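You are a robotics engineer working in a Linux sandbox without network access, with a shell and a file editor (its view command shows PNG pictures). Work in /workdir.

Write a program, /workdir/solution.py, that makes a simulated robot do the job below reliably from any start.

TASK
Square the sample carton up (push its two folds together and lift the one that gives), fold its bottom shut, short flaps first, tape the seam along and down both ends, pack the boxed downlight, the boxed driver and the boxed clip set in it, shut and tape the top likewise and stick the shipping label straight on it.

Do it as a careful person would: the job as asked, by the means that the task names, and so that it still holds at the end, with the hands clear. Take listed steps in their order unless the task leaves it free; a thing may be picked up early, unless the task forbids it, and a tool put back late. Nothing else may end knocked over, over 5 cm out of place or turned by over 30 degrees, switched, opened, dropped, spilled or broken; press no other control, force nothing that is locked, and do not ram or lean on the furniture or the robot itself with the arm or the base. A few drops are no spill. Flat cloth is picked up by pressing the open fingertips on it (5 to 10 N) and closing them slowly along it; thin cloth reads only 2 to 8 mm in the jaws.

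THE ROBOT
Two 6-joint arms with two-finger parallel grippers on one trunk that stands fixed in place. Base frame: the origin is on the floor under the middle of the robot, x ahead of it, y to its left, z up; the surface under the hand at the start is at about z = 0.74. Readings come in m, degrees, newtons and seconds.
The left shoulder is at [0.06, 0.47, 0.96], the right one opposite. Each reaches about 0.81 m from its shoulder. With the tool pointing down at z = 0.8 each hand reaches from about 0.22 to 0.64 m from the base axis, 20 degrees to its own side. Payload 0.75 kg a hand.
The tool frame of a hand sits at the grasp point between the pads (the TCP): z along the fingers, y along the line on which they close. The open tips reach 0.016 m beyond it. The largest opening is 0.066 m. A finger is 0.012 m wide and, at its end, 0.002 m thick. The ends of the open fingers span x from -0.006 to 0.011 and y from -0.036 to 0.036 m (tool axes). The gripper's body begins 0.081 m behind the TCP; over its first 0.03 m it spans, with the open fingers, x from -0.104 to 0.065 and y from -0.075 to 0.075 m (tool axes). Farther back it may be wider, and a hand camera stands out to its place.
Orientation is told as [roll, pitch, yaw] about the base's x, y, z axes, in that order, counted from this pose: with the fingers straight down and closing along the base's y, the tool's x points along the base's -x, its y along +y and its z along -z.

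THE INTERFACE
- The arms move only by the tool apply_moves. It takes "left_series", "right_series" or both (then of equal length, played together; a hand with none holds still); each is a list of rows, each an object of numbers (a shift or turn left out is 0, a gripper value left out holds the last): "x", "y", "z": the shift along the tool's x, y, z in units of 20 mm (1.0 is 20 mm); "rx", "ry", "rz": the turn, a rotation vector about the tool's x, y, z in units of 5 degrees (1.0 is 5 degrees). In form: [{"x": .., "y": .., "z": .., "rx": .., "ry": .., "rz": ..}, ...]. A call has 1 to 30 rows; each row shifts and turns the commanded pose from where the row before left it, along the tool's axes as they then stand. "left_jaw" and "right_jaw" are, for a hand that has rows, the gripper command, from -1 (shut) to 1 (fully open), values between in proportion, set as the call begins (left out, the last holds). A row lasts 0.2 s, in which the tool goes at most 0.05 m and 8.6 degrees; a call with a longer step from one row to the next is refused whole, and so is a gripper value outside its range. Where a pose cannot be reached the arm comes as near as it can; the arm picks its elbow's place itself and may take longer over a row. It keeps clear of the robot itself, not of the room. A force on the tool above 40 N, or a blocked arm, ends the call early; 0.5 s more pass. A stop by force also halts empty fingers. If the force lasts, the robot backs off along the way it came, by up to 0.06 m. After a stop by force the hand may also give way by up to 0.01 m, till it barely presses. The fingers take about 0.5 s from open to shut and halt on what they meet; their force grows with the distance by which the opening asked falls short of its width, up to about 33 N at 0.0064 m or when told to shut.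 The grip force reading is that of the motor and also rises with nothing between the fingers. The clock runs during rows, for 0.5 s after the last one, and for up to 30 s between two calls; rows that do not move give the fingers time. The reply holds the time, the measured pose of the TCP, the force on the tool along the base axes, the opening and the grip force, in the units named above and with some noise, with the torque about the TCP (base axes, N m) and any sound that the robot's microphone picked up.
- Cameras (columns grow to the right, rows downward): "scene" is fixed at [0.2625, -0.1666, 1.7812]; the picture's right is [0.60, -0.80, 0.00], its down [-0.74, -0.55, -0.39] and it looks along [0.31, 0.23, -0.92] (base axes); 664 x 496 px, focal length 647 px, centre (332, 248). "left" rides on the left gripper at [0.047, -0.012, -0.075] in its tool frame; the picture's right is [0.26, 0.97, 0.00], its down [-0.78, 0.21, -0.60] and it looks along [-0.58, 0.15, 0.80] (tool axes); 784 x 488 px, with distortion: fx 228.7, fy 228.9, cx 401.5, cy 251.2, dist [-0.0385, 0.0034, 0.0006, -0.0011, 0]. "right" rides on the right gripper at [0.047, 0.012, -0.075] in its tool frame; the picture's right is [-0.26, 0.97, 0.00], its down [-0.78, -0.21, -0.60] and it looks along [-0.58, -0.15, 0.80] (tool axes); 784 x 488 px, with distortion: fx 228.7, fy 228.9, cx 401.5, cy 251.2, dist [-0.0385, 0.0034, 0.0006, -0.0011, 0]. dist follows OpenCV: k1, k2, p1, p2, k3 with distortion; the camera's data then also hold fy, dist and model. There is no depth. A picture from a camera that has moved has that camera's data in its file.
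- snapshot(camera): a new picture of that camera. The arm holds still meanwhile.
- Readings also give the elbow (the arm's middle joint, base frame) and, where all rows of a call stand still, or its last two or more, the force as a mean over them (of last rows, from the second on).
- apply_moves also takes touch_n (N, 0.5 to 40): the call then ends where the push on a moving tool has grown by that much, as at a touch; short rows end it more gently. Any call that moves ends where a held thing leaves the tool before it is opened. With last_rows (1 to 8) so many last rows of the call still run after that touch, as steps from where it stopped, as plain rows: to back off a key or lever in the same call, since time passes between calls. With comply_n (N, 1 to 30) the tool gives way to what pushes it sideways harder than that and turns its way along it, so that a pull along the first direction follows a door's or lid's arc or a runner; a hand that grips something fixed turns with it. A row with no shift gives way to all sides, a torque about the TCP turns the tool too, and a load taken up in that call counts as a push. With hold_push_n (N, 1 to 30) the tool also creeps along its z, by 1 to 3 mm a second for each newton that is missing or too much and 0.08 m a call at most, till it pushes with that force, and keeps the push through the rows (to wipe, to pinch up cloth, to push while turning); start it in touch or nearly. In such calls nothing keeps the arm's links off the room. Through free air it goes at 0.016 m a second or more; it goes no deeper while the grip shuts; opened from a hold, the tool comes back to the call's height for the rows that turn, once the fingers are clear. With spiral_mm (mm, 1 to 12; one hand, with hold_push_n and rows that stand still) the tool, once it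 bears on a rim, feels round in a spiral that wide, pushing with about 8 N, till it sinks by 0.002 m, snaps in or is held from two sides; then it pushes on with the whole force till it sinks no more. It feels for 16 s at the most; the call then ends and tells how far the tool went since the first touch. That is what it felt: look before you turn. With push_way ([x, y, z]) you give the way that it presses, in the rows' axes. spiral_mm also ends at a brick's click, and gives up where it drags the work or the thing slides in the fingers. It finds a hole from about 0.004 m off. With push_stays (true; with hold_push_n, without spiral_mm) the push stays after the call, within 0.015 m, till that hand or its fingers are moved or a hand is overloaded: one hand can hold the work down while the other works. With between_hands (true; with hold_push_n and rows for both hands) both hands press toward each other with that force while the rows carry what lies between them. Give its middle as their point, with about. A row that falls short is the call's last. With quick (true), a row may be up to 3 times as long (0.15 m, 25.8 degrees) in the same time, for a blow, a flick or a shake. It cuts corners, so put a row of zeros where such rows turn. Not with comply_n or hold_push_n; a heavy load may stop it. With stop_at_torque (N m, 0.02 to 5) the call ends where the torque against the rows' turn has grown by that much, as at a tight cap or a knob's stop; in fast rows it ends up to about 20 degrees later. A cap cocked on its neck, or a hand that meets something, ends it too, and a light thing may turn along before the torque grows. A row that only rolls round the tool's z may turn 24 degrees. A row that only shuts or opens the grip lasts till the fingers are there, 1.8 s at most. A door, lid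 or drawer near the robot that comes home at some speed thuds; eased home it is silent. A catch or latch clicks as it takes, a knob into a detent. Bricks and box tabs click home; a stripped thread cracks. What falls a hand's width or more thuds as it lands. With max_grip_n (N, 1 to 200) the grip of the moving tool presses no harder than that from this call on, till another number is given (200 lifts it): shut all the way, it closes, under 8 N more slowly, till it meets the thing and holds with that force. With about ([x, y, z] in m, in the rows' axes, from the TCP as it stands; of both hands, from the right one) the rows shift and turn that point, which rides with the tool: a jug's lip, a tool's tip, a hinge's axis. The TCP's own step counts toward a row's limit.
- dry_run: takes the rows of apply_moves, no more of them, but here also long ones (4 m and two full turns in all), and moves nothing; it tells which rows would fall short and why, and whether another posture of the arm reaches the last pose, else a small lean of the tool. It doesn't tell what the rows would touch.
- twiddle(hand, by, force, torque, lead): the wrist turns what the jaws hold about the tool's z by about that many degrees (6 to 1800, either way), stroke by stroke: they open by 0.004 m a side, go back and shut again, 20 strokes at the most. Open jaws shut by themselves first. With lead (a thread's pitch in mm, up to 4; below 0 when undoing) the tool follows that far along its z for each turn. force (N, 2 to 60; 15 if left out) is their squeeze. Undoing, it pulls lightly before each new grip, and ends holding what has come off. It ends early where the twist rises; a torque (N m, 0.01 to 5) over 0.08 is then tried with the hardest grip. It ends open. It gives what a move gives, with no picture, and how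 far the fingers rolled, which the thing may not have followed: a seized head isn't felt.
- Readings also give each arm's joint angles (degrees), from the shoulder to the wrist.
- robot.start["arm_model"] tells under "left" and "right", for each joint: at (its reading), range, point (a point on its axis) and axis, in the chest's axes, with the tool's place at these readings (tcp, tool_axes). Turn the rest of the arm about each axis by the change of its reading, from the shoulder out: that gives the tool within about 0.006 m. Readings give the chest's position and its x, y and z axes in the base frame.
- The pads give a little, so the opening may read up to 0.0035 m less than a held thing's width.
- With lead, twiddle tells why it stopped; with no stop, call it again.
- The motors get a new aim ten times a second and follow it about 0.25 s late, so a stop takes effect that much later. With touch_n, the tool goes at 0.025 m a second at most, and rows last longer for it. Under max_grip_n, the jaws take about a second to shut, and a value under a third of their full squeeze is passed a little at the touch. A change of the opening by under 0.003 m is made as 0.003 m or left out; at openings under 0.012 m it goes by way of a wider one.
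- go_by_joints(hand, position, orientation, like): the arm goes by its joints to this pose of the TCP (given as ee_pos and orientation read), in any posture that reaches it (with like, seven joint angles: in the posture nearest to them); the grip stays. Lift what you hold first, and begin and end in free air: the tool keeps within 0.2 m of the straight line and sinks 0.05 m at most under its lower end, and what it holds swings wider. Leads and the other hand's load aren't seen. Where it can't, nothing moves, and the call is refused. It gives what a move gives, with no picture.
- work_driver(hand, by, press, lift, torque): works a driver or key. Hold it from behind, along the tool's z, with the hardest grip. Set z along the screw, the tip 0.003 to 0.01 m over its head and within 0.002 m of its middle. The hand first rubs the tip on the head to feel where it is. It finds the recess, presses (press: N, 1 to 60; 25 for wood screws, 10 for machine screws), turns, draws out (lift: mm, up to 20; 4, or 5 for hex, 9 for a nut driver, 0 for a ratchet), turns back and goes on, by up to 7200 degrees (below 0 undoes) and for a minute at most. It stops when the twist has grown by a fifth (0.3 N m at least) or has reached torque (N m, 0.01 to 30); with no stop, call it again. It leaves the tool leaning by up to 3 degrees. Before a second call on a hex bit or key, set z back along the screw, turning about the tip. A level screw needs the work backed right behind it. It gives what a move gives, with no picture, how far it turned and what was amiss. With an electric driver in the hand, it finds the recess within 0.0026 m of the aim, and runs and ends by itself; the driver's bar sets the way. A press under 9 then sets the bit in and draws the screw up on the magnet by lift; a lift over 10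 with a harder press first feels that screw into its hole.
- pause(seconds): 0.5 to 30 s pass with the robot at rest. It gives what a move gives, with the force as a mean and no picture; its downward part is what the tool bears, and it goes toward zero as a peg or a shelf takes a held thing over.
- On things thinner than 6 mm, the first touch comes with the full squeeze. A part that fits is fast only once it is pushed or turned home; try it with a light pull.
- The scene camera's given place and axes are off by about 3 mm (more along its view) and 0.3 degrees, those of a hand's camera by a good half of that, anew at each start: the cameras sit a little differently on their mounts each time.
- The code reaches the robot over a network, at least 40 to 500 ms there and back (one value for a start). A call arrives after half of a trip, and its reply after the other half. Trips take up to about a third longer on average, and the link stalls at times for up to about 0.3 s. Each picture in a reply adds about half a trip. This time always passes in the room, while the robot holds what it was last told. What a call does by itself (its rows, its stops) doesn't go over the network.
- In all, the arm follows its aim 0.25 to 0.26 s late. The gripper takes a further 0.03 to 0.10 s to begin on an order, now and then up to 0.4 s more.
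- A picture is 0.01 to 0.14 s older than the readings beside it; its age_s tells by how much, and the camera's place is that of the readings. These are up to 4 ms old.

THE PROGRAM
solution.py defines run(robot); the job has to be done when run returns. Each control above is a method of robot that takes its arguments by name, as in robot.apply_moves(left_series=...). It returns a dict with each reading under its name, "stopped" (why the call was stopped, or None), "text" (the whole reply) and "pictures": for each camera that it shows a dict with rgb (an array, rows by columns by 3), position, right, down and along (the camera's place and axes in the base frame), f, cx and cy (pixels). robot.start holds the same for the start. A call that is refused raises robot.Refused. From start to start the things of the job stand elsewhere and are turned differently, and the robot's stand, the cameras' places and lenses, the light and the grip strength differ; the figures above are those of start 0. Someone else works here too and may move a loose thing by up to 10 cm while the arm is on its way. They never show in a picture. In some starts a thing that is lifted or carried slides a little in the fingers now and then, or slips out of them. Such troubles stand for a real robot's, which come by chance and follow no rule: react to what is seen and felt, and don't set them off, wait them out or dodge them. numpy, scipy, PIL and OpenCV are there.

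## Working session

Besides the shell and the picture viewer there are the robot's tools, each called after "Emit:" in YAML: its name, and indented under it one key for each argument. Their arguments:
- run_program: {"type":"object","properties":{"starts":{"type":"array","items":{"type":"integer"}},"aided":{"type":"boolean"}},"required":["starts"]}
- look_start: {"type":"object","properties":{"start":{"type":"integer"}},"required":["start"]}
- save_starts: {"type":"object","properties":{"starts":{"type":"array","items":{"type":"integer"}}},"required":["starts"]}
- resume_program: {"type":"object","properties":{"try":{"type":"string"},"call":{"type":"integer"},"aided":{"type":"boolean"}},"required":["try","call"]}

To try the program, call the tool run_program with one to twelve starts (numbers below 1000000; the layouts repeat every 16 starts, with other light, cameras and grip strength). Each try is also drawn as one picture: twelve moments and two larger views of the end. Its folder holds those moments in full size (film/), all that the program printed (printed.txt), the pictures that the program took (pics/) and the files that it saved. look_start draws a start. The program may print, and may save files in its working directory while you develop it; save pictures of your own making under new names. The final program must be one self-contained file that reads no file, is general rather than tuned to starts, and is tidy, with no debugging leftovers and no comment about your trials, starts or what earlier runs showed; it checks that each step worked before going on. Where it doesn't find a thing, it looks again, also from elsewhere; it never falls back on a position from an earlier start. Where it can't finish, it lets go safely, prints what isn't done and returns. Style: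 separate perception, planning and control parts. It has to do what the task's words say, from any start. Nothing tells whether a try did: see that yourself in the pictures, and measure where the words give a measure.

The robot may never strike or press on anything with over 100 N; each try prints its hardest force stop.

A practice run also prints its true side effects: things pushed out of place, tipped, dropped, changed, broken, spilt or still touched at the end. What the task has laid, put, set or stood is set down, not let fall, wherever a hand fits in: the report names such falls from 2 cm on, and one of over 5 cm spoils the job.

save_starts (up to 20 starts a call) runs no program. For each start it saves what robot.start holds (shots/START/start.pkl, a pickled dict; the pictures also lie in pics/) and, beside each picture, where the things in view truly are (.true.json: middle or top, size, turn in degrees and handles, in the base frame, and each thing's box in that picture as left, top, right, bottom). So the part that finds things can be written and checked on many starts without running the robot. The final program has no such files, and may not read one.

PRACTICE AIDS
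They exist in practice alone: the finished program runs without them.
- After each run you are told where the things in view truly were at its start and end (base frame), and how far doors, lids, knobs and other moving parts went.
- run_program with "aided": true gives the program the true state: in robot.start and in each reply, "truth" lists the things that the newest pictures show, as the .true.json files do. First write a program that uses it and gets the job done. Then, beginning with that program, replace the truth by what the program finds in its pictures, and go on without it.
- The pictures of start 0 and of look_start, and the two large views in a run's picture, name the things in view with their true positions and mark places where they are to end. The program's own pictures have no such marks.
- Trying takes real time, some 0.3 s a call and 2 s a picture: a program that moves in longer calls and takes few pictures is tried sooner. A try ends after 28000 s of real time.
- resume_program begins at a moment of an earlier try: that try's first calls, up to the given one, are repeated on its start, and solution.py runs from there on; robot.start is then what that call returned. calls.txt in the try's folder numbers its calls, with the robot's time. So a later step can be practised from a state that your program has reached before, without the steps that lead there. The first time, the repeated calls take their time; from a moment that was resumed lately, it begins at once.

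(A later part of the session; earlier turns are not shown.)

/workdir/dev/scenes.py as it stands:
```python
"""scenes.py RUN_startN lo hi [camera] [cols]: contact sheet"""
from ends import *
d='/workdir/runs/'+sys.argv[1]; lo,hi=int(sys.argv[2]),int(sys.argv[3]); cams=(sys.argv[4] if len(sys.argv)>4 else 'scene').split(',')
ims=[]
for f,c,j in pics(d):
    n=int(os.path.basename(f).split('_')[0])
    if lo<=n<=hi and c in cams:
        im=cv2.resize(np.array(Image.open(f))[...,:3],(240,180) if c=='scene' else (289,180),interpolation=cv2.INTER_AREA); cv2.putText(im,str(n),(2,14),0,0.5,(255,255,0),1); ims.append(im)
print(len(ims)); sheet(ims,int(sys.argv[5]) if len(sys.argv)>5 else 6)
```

View /workdir/pics/m_tops.png

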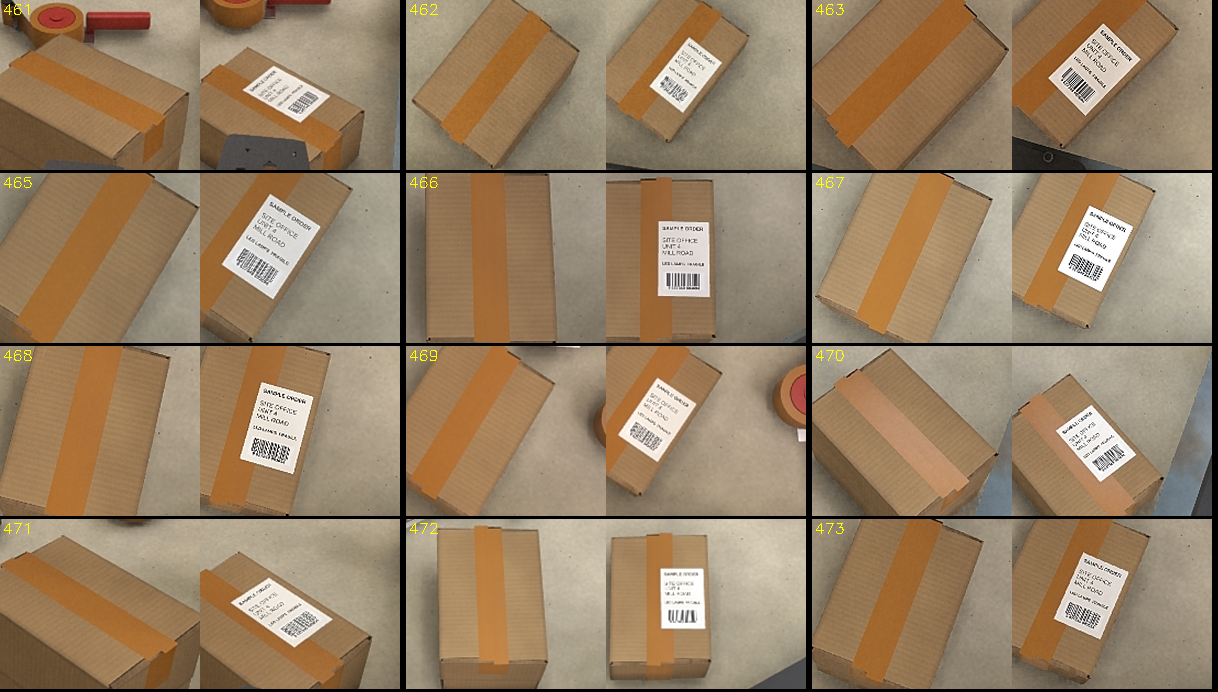

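View /workdir/pics/m_ends.png

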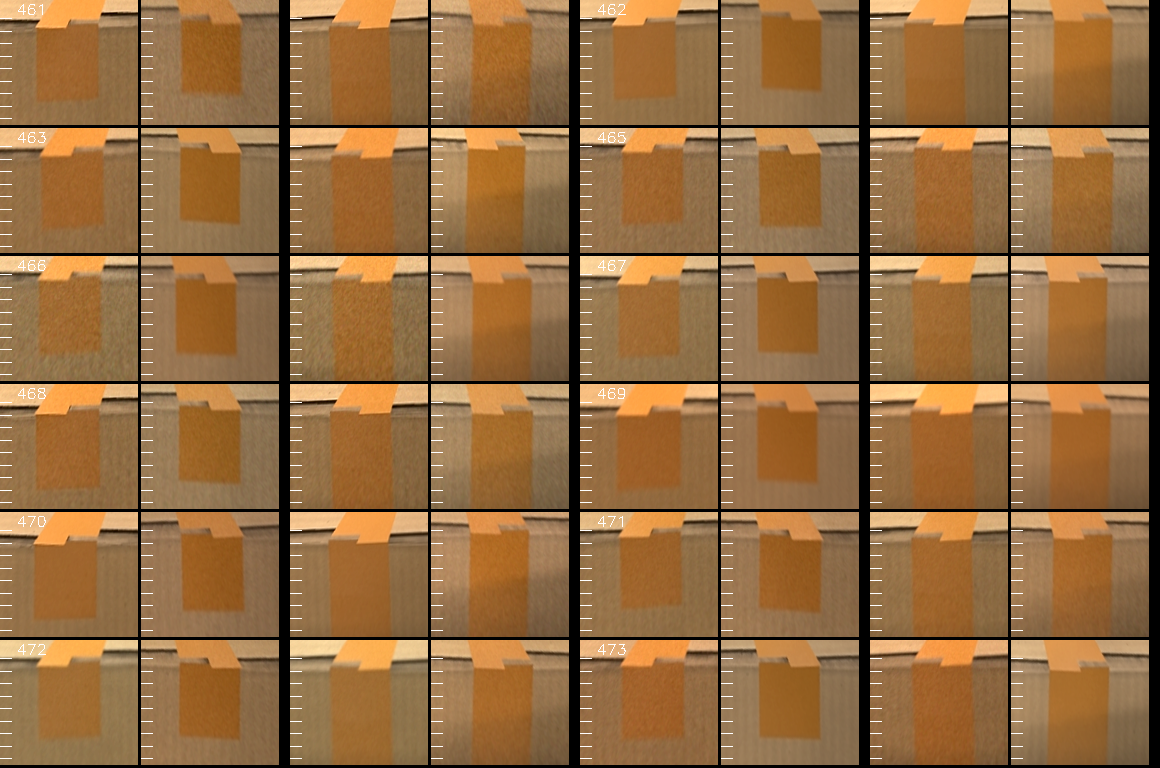

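View /workdir/pics/m_a.png

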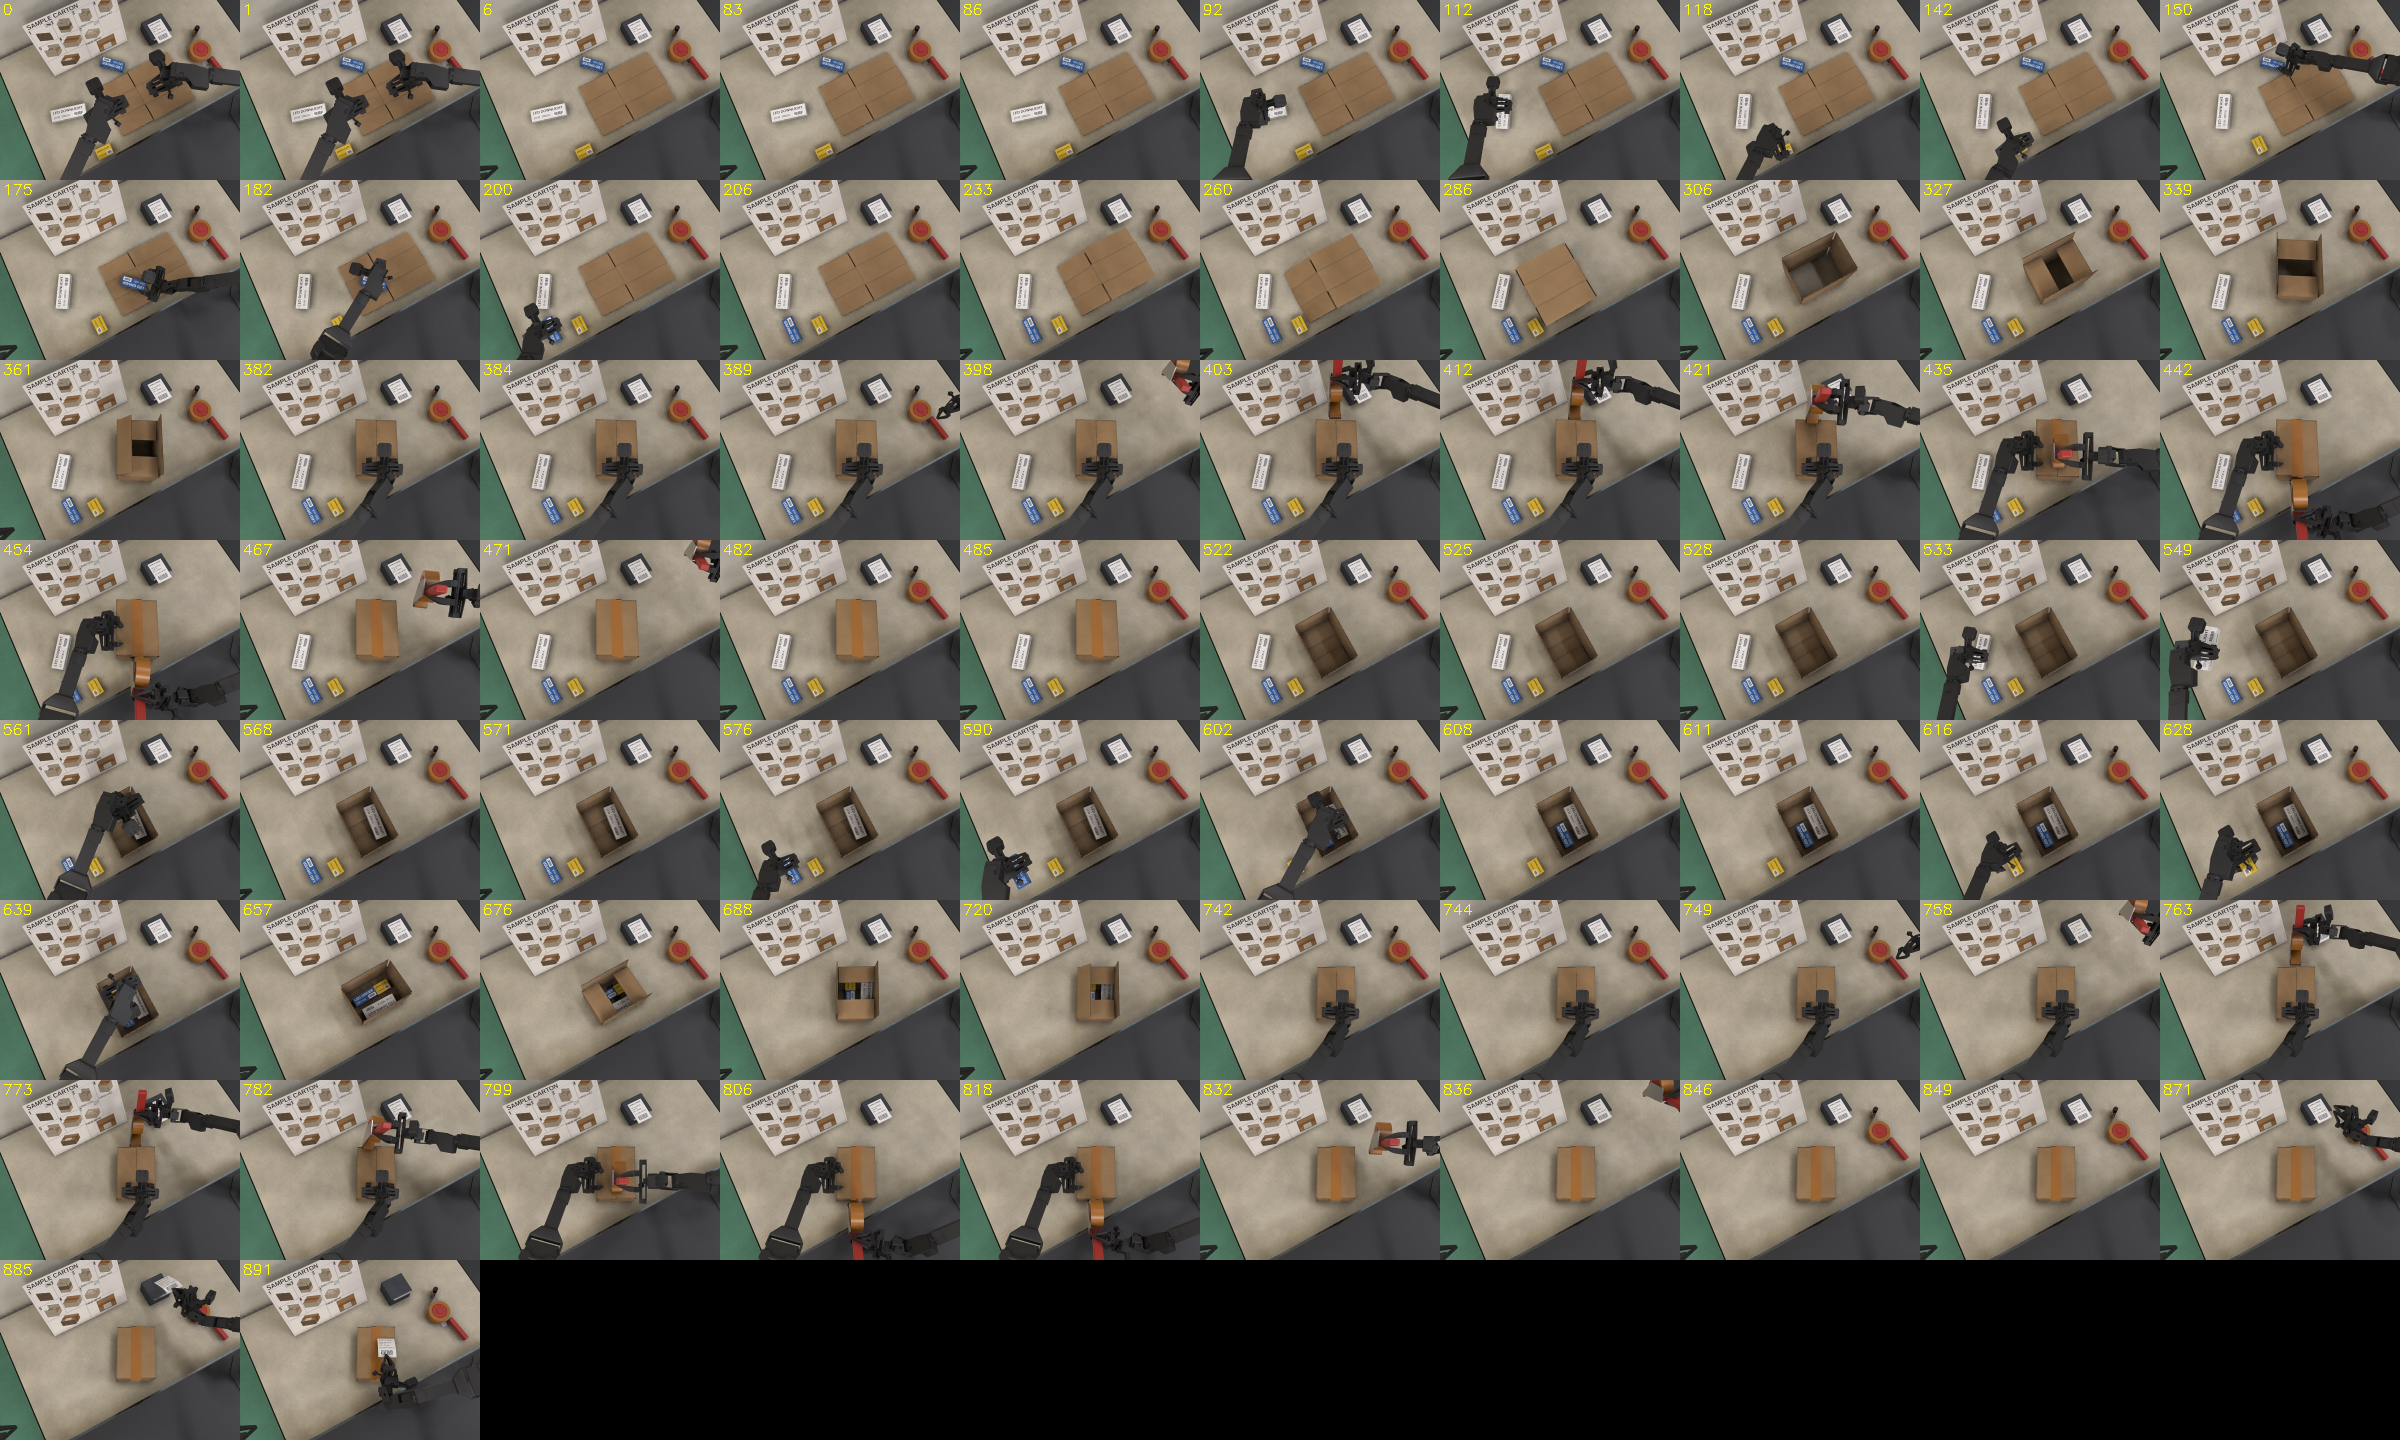

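```bash
cd /workdir; ./py dev/scenes.py 120_start459 0 0 scene 1 >/dev/null; ./py dev/scenes.py 121_start466 860 930 right,scene 5; cmp solution.py dev/final_120.py && echo unchanged
```

```text
7
unchanged
```

View /workdir/pics/m.png

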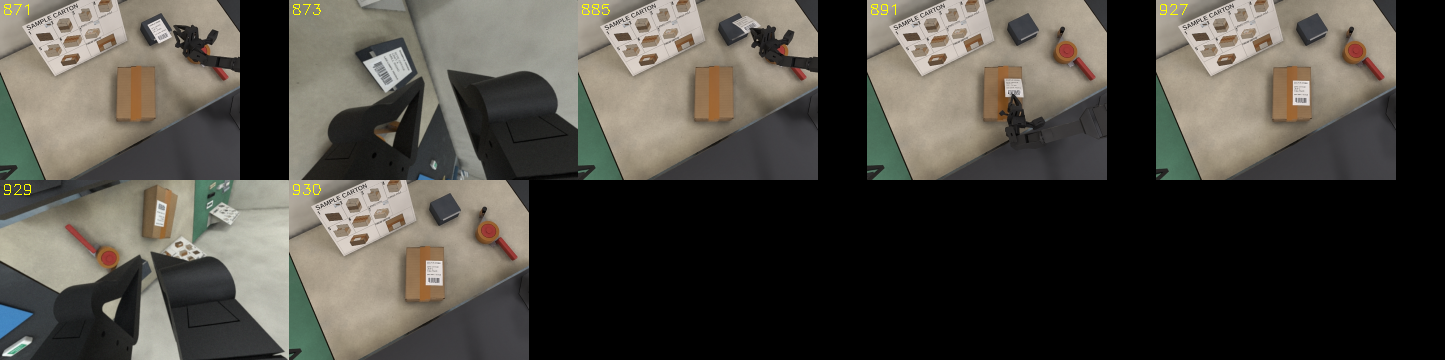

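```bash
cd /workdir; ls runs/121_start466; sed -n 2336,2370p solution.py; ls runs/121_start466/pics | grep png | sed 's/.png//; s/_scene/S/; s/_left/L/; s/_right/R/' | tr '\n' ' '
```

```text
calls.txt
film
film.png
pics
printed.txt
solution.py
    # ---- troubles

    def persist(self, step, hands=HANDS, tries=3):
        """Does a step. After a trouble it lets go with these hands, looks at the carton, and begins anew."""
        for tried in range(1, tries + 1):
            try:
                if tried > 1 and self.scene:
                    self.see_carton()
                return step()
            except Exception as trouble:
                print("Trouble:", trouble)
                for hand in hands[::-1]:
                    self.let_go(hand)
                if tried == tries:
                    raise

    def let_go(self, hand):
        """Puts back what a hand still holds, opens it, backs it off and parks it."""
        rig, arm = self.rig, self.rig.arms[hand]
        with suppress(Trouble):
            if arm.load == "tape gun" and arm.opening > 0.012:
                self.put_gun_back()
            elif arm.load in BOX_SIZES and arm.opening > 0.02:
                spot = self.scene.boxes[arm.load]
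                above = 0.2 * (not self.carton.lies and norm((arm.aim.origin - spot.frame.origin)[:2]) > 0.06)
                rig.move(**{hand: [arm.aim.shifted(Z * max(0.0, TABLE + 0.06 + above - arm.aim.origin[2]))]}, speed=0.08)
                self.set_down(hand, spot, above)
        arm.unload()
        if not arm.parked:
            with suppress(Trouble):
                rig.grip(hand, min(WIDEST, arm.opening + 0.015))
                rig.move(**{hand: [arm.aim.pushing().shifted(0.01 * Z - 0.04 * arm.aim.axes[:, 2])]}, speed=0.05)
            with suppress(Trouble):
                self.park(hand)

000L 000R 000S 001S 006S 007L 008R 011L 015L 019L 022L 026L 030L 033L 037L 041L 047R 051R 055R 058R 062R 066R 069R 073R 077R 083S 084L 085R 086S 087L 088R 092S 093L 094R 098L 112S 113L 114R 118S 119L 120R 124L 142S 143L 144R 150S 151L 152R 158R 175S 176L 177R 182S 183L 184R 188L 200S 201L 202R 206S 207L 208R 233S 234L 235R 260S 261L 262R 286S 287L 288R 306S 307L 308R 327S 328L 329R 339S 340L 341R 361S 362L 363R 382S 383R 384S 385R 389S 390R 397R 398S 402R 403S 411R 412S 420R 421S 434R 435S 441R 442S 453R 454S 466R 467S 470R 471S 482S 483L 484R 485S 486L 487R 490R 493R 498L 501L 522S 523L 524R 525S 526L 527R 528S 529L 530R 533S 534L 535R 540L 549S 550R 561S 562L 563R 568S 569L 570R 571S 572L 573R 576S 577L 578R 581L 590S 591R 602S 603L 604R 608S 609L 610R 611S 612L 613R 616S 617L 618R 622L 628S 629R 639S 640L 641R 657S 658L 659R 676S 677L 678R 688S 689L 690R 720S 721L 722R 742S 743R 744S 745R 749S 750R 757R 758S 762R 763S 772R 773S 781R 782S 798R 799S 805R 806S 817R 818S 831R 832S 835R 836S 846S 847L 848R 849S 850L 851R 854R 857R 862L 865L 871S 872L 873R 885S 886L 891S 892L 927S 928L 929R 930S 931L 932R 933S 934L 935R 
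```

```bash
cd /workdir; grep -n "def lay_label" -B42 -A26 solution.py | sed -n 1,80p; tail -62 runs/121_start466/calls.txt | awk '{printf "%s %s %s; ", $1,$2,$4}'; echo; ls runs/121_start473/pics | grep png | sed 's/.png//; s/_scene/S/; s/_left/L/; s/_right/R/' | tail -22 | tr '\n' ' '
```

```text
3047-            if not (self.set_aside(name, zone) or self.draw_in(name)):
3048-                break
3049-            self.park("left")
3050-        raise OutOfReach(f"the {name} cannot be taken so that it goes into the carton")
3051-
3052-    def put_in(self, name, grip, turned):
3053-        rig = self.rig
3054-        self.pick_box("left", name, grip)
3055-        rig.move(left=[over_carton(self.left.aim)])
3056-        self.see_carton()
3057-        size = self.scene.boxes[name].size
3058-        way_in = plan_way_in(self.carton, berth(self.carton, name, size, turned) @ grip)
3059-        rig.move(left=carrying("left", self.left.aim, way_in[0], size, grip))
3060-        rig.move(left=way_in[1:2], speed=0.06, settle=True)
3061-        rig.move(left=way_in[2:], speed=0.04)
3062-        rig.grip("left", size[1] + 0.007)
3063-        self.left.unload()
3064-        rig.move(left=way_in[2:3], speed=0.05)
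3065-        if name == "downlight":
3066-            shove = plan_shoving(self.carton, way_in[-1])
3067-            rig.move(left=shove[:1], speed=0.05)
3068-            rig.move(left=shove[1:], speed=0.04, jaws={"left": 0.0})
3069-        rig.move(left=way_in[1::-1], speed=0.08)
3070-
3071-    # ---- the label
3072-
3073-    def take_label(self):
3074-        """Peels the label off its feeder, and makes the hinge of its pinched third the tool."""
3075-        rig, arm = self.rig, self.right
3076-        grip = self.label_grip = plan_label_grip(arm, self.scene, self.carton)
3077-        lay = [frame @ grip.tips for frame in grip.laying(self.carton.frame @ LABEL_PLACE)]
3078-        self.approach("right", grip.taking(self.scene.label) + grip.peeling(self.scene.label) + lay, LABEL_OPENING)
3079-        known, self.scene.label = self.scene.label, self.see_label(self.scene.label, rig.look_around("right"))
3080-        if norm(self.scene.label.origin - known.origin) > 0.015:
3081-            raise Trouble("the label has been moved")
3082-        take = grip.taking(self.scene.label)
3083-        rig.move(right=take[:3], speed=0.1, settle=True)
3084-        rig.move(right=take[3:], speed=0.04, settle=True)
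3085-        rig.grip("right", 0.0)
3086-        rig.move(right=grip.peeling(self.scene.label), speed=0.04)
3087-        arm.tool = FINGERTIP @ grip.tips.inverse()
3088-
3089:    def lay_label(self):
3090-        """Lays the label on the carton's top, beside the seam. The left hand holds it there while the right one leaves."""
3091-        rig, arm = self.rig, self.right
3092-        self.take_label()
3093-        self.see_carton()
3094-        grip, place = self.label_grip, self.carton.frame @ LABEL_PLACE
3095-        lay = grip.laying(place)
3096-        rig.move(right=lay[:2], speed=0.1, settle=True)
3097-        find = partial(fit_held_label, held=arm.pose, droops=LABEL_DROOPS, screen=self.carton.solids())
3098-        arm.tool = arm.tcp.inverse() @ self.search("label in the hand", find, place.origin)
3099-        rig.move(right=lay[1:2], speed=0.04, settle=True)
3100-        rig.move(right=lay[2:], speed=0.02)
3101-        arm.unload()
3102-        self.dab(place, [(THIRD, 0.0), (0.01, 0.0), (0.028, 0.0)])
3103-        rig.grip("right", 0.012)
3104-        leave = grip.leaving(arm.aim)
3105-        rig.move(right=leave[:2], speed=0.02)
3106-        rig.move(right=leave[2:])
3107-        self.park("right")
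3108-
3109-    def press_label(self):
3110-        self.dab(self.carton.frame @ LABEL_PLACE, [(x * THIRD, y) for y in (0.0, 0.024, -0.024) for x in (0, -1.1, 1.1)])
3111-        self.rig.move(left=[self.left.aim.pushing().shifted(0.012 * Z), hover_over(self.left.aim.pushing())])
3112-        self.park("left")
3113-        self.see_carton()
3114-        label = self.see_label(self.carton.frame @ LABEL_PLACE)
3115-        if abs(wrap(label.yaw - self.carton.frame.yaw, 180)) > 8:
831 1723.7 apply_moves; 832 1725.2 apply_moves; 833 1726.6 apply_moves; 834 1728.0 apply_moves; 835 1730.2 apply_moves; 836 1731.6 apply_moves; 837 1733.0 apply_moves; 838 1734.5 apply_moves; 839 1736.1 apply_moves; 840 1740.9 apply_moves; 841 1742.4 pause; 842 1742.5 snapshot; 843 1742.8 snapshot; 844 1747.8 apply_moves; 845 1749.2 apply_moves; 846 1750.6 apply_moves; 847 1752.1 pause; 848 1752.2 snapshot; 849 1752.5 snapshot; 850 1754.1 apply_moves; 851 1755.5 apply_moves; 852 1757.0 apply_moves; 853 1758.4 apply_moves; 854 1762.8 apply_moves; 855 1766.4 apply_moves; 856 1768.2 apply_moves; 857 1769.6 apply_moves; 858 1771.1 apply_moves; 859 1772.5 apply_moves; 860 1774.3 apply_moves; 861 1775.7 apply_moves; 862 1781.1 apply_moves; 863 1782.8 apply_moves; 864 1785.0 apply_moves; 865 1786.8 apply_moves; 866 1789.2 apply_moves; 867 1792.0 go_by_joints; 868 1793.4 apply_moves; 869 1794.8 apply_moves; 870 1796.2 apply_moves; 871 1797.6 apply_moves; 872 1799.0 apply_moves; 873 1800.9 apply_moves; 874 1802.3 apply_moves; 875 1809.0 apply_moves; 876 1815.8 apply_moves; 877 1822.4 apply_moves; 878 1829.0 apply_moves; 879 1831.8 apply_moves; 880 1833.9 apply_moves; 881 1837.3 apply_moves; 882 1838.1 go_by_joints; 883 1839.6 pause; 884 1839.8 snapshot; 885 1840.0 snapshot; 886 1840.2 snapshot; 887 1840.5 snapshot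; 888 1840.8 snapshot; 889 1841.0 snapshot; 890 1841.2 snapshot; 891 1841.5 snapshot; 892 1841.7 snapshot; 
820L 821R 824R 827R 832L 835L 841S 842L 843R 854S 855L 859S 860L 890S 891L 892R 893S 894L 895R 896S 897L 898R 
```

```bash
cd /workdir; for r in 118_start450 121_start473 121_start467; do ls runs/$r/pics | grep scene.png | sed 's/_scene.png//' | head -32 | tr '\n' ' '; echo; done; sed -n '140,290p' runs/121_start466/calls.txt | awk '{s=substr($4,1,1); if($4=="pause")s="p"; printf "%s", s; if(NR%10==0) printf "|%d ", $1}'; echo; ./py dev/scenes.py 121_start466 148 310 scene,right 6; sed -n 2625,2680p solution.py
```

```text
000 001 006 083 086 092 114 120 143 150 173 180 205 211 238 264 284 305 320 343 366 368 373 382 387 397 405 420 427 442 455 459 
000 001 006 083 086 091 114 119 126 135 138 141 146 162 168 188 215 241 262 283 299 321 341 343 348 357 362 372 381 398 405 417 
000 001 006 083 086 091 111 117 146 173 194 216 229 251 271 273 278 287 292 309 317 334 341 359 371 375 385 388 425 428 431 436 
aaaaaaaaps|149 ssagapsssa|159 apsaaaaaaa|169 aapsssagps|179 ssaaaaaaaa|189 aaaaapaaag|199 agpsssaaaa|209 aaaaaaaaaa|219 aagaaagpss|229 saaaaaaaaa|239 aaappaagag|249 psssgaaaaa|259 aaaaaagagp|269 sssaaaaaaa|279 appaagagps|289 s
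19
    # ---- squaring the carton up and turning it

    def square_up(self):
        """Opens the flat carton, and bends it past square for a while so that it springs back to square."""
        for _ in range(4):
            if self.carton.corner > 82:
                return
            if self.carton.corner < 16:
                self.lift_fold()
            else:
                self.overbend()
            self.park(*HANDS)
            self.see_carton()
        raise Trouble("the carton does not stay square")

    def expect_lying(self, ground, *corners):
        self.expected = [lying_carton(*ground.origin[:2], ground.yaw + 90, corner) for corner in corners]

    def lift_fold(self):
        """Pushes the two folds together, lifts the one that gives, and lets it down to where it then rests."""
        rig = self.rig
        near, lift, lower = (placed(self.carton.ground, part) for part in plan_opening())
        for hand in HANDS:
            self.approach(hand, near[hand] + lift[hand], 0.0)
        self.expect_lying(self.carton.ground, 30, 55)
        rig.move(**{hand: near[hand][1:2] for hand in HANDS}, settle=True)
        rig.move(**{hand: near[hand][2:] for hand in HANDS}, speed=0.04, settle=True)
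        rig.move(**lift, speed=0.025)
        rig.wait(15)
        rig.move(**lower, speed=0.06)

    def overbend(self):
        def slid(far):
            return self.carton.ground @ Frame(-far * Y)

        rig = self.rig
        slide = first_good(np.arange(0, 0.3, 0.02), lambda far: self.right.best_spare(
            [slid(far - 0.015) @ tips for tips in plan_overbend()[0]]), 8.0)
        near, lift = (placed(self.carton.ground, part) for part in plan_straddling(self.carton.corner, slide))
        for hand, opening in zip(HANDS, (0.0, STRADDLE - 0.004)):
            self.approach(hand, near[hand] + lift[hand], opening)
        self.expect_lying(slid(slide), 90, 65, 40)
        rig.move(**near, settle=True)
        rig.move(**lift, speed=0.035)
        ground = slid(slide - (self.left.pose.origin - self.left.aim.origin) @ self.carton.ground.axes[:, 1])
        ground = ground.shifted(-Z * (rig.press(-Z, right=ground @ astride_fold(88, 0, (3.5, -14)))["right"] + 0.001))
        rig.move(left=[ground @ at_fold(0.2, 0.04, -43), ground @ at_fold(0.3, 0.28, -30)])
        there, back = ([ground @ frame for frame in part] for part in plan_overbend())
        rig.move(right=there, speed=0.03, jaws={"right": STRADDLE})
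        rig.wait(45)
        rig.move(right=back, speed=0.06, jaws={"right": STRADDLE + 0.004})

    def tumble(self, plan, goal):
        rig, paths = self.rig, {hand: plan.paths(hand) for hand in HANDS}
        for hand, opening in zip(HANDS, (WIDEST, 0.0)):
            self.approach(hand, sum(paths[hand], []), opening)
```

View /workdir/pics/m.png

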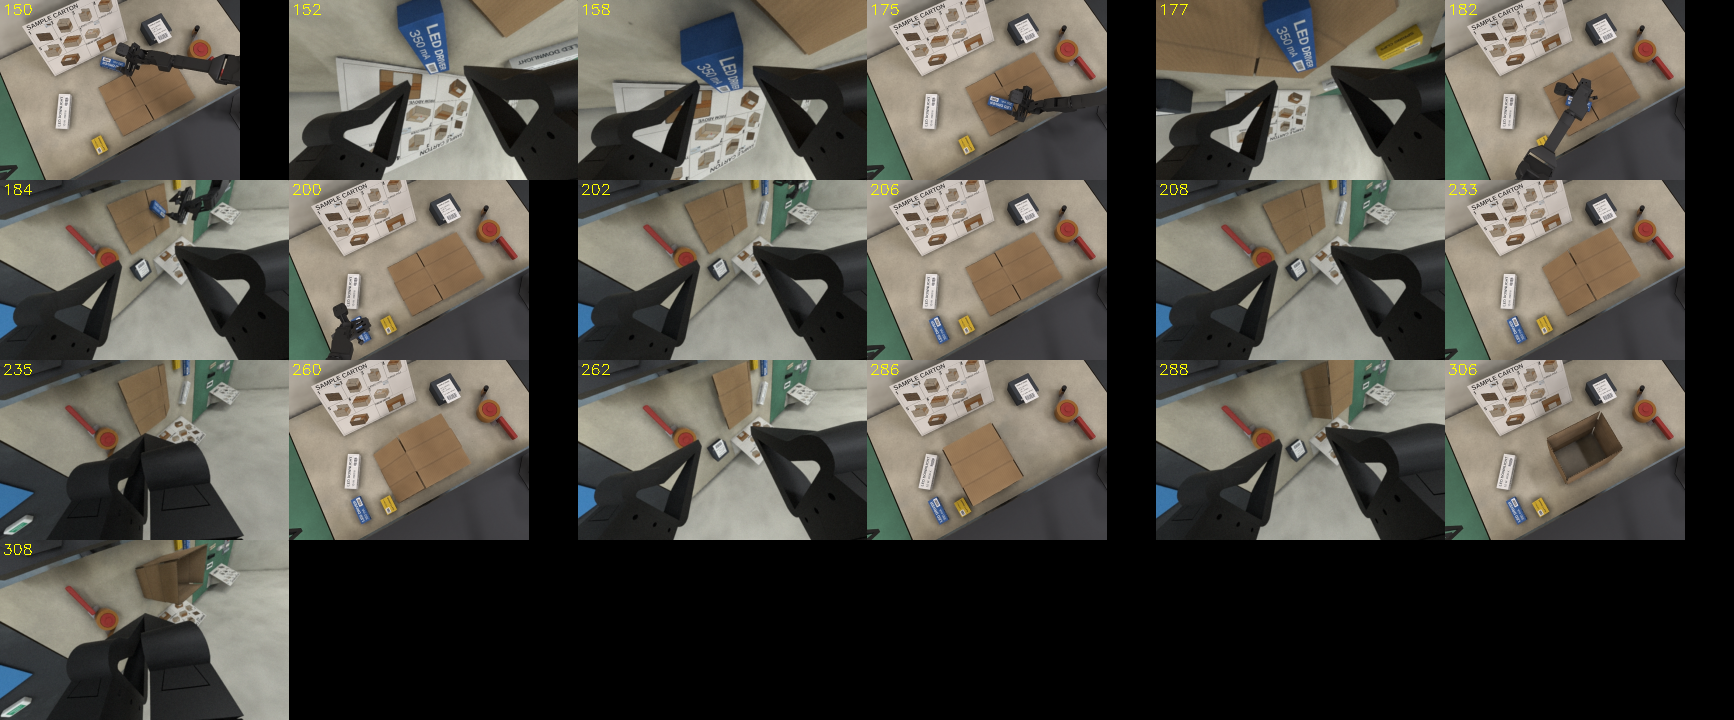

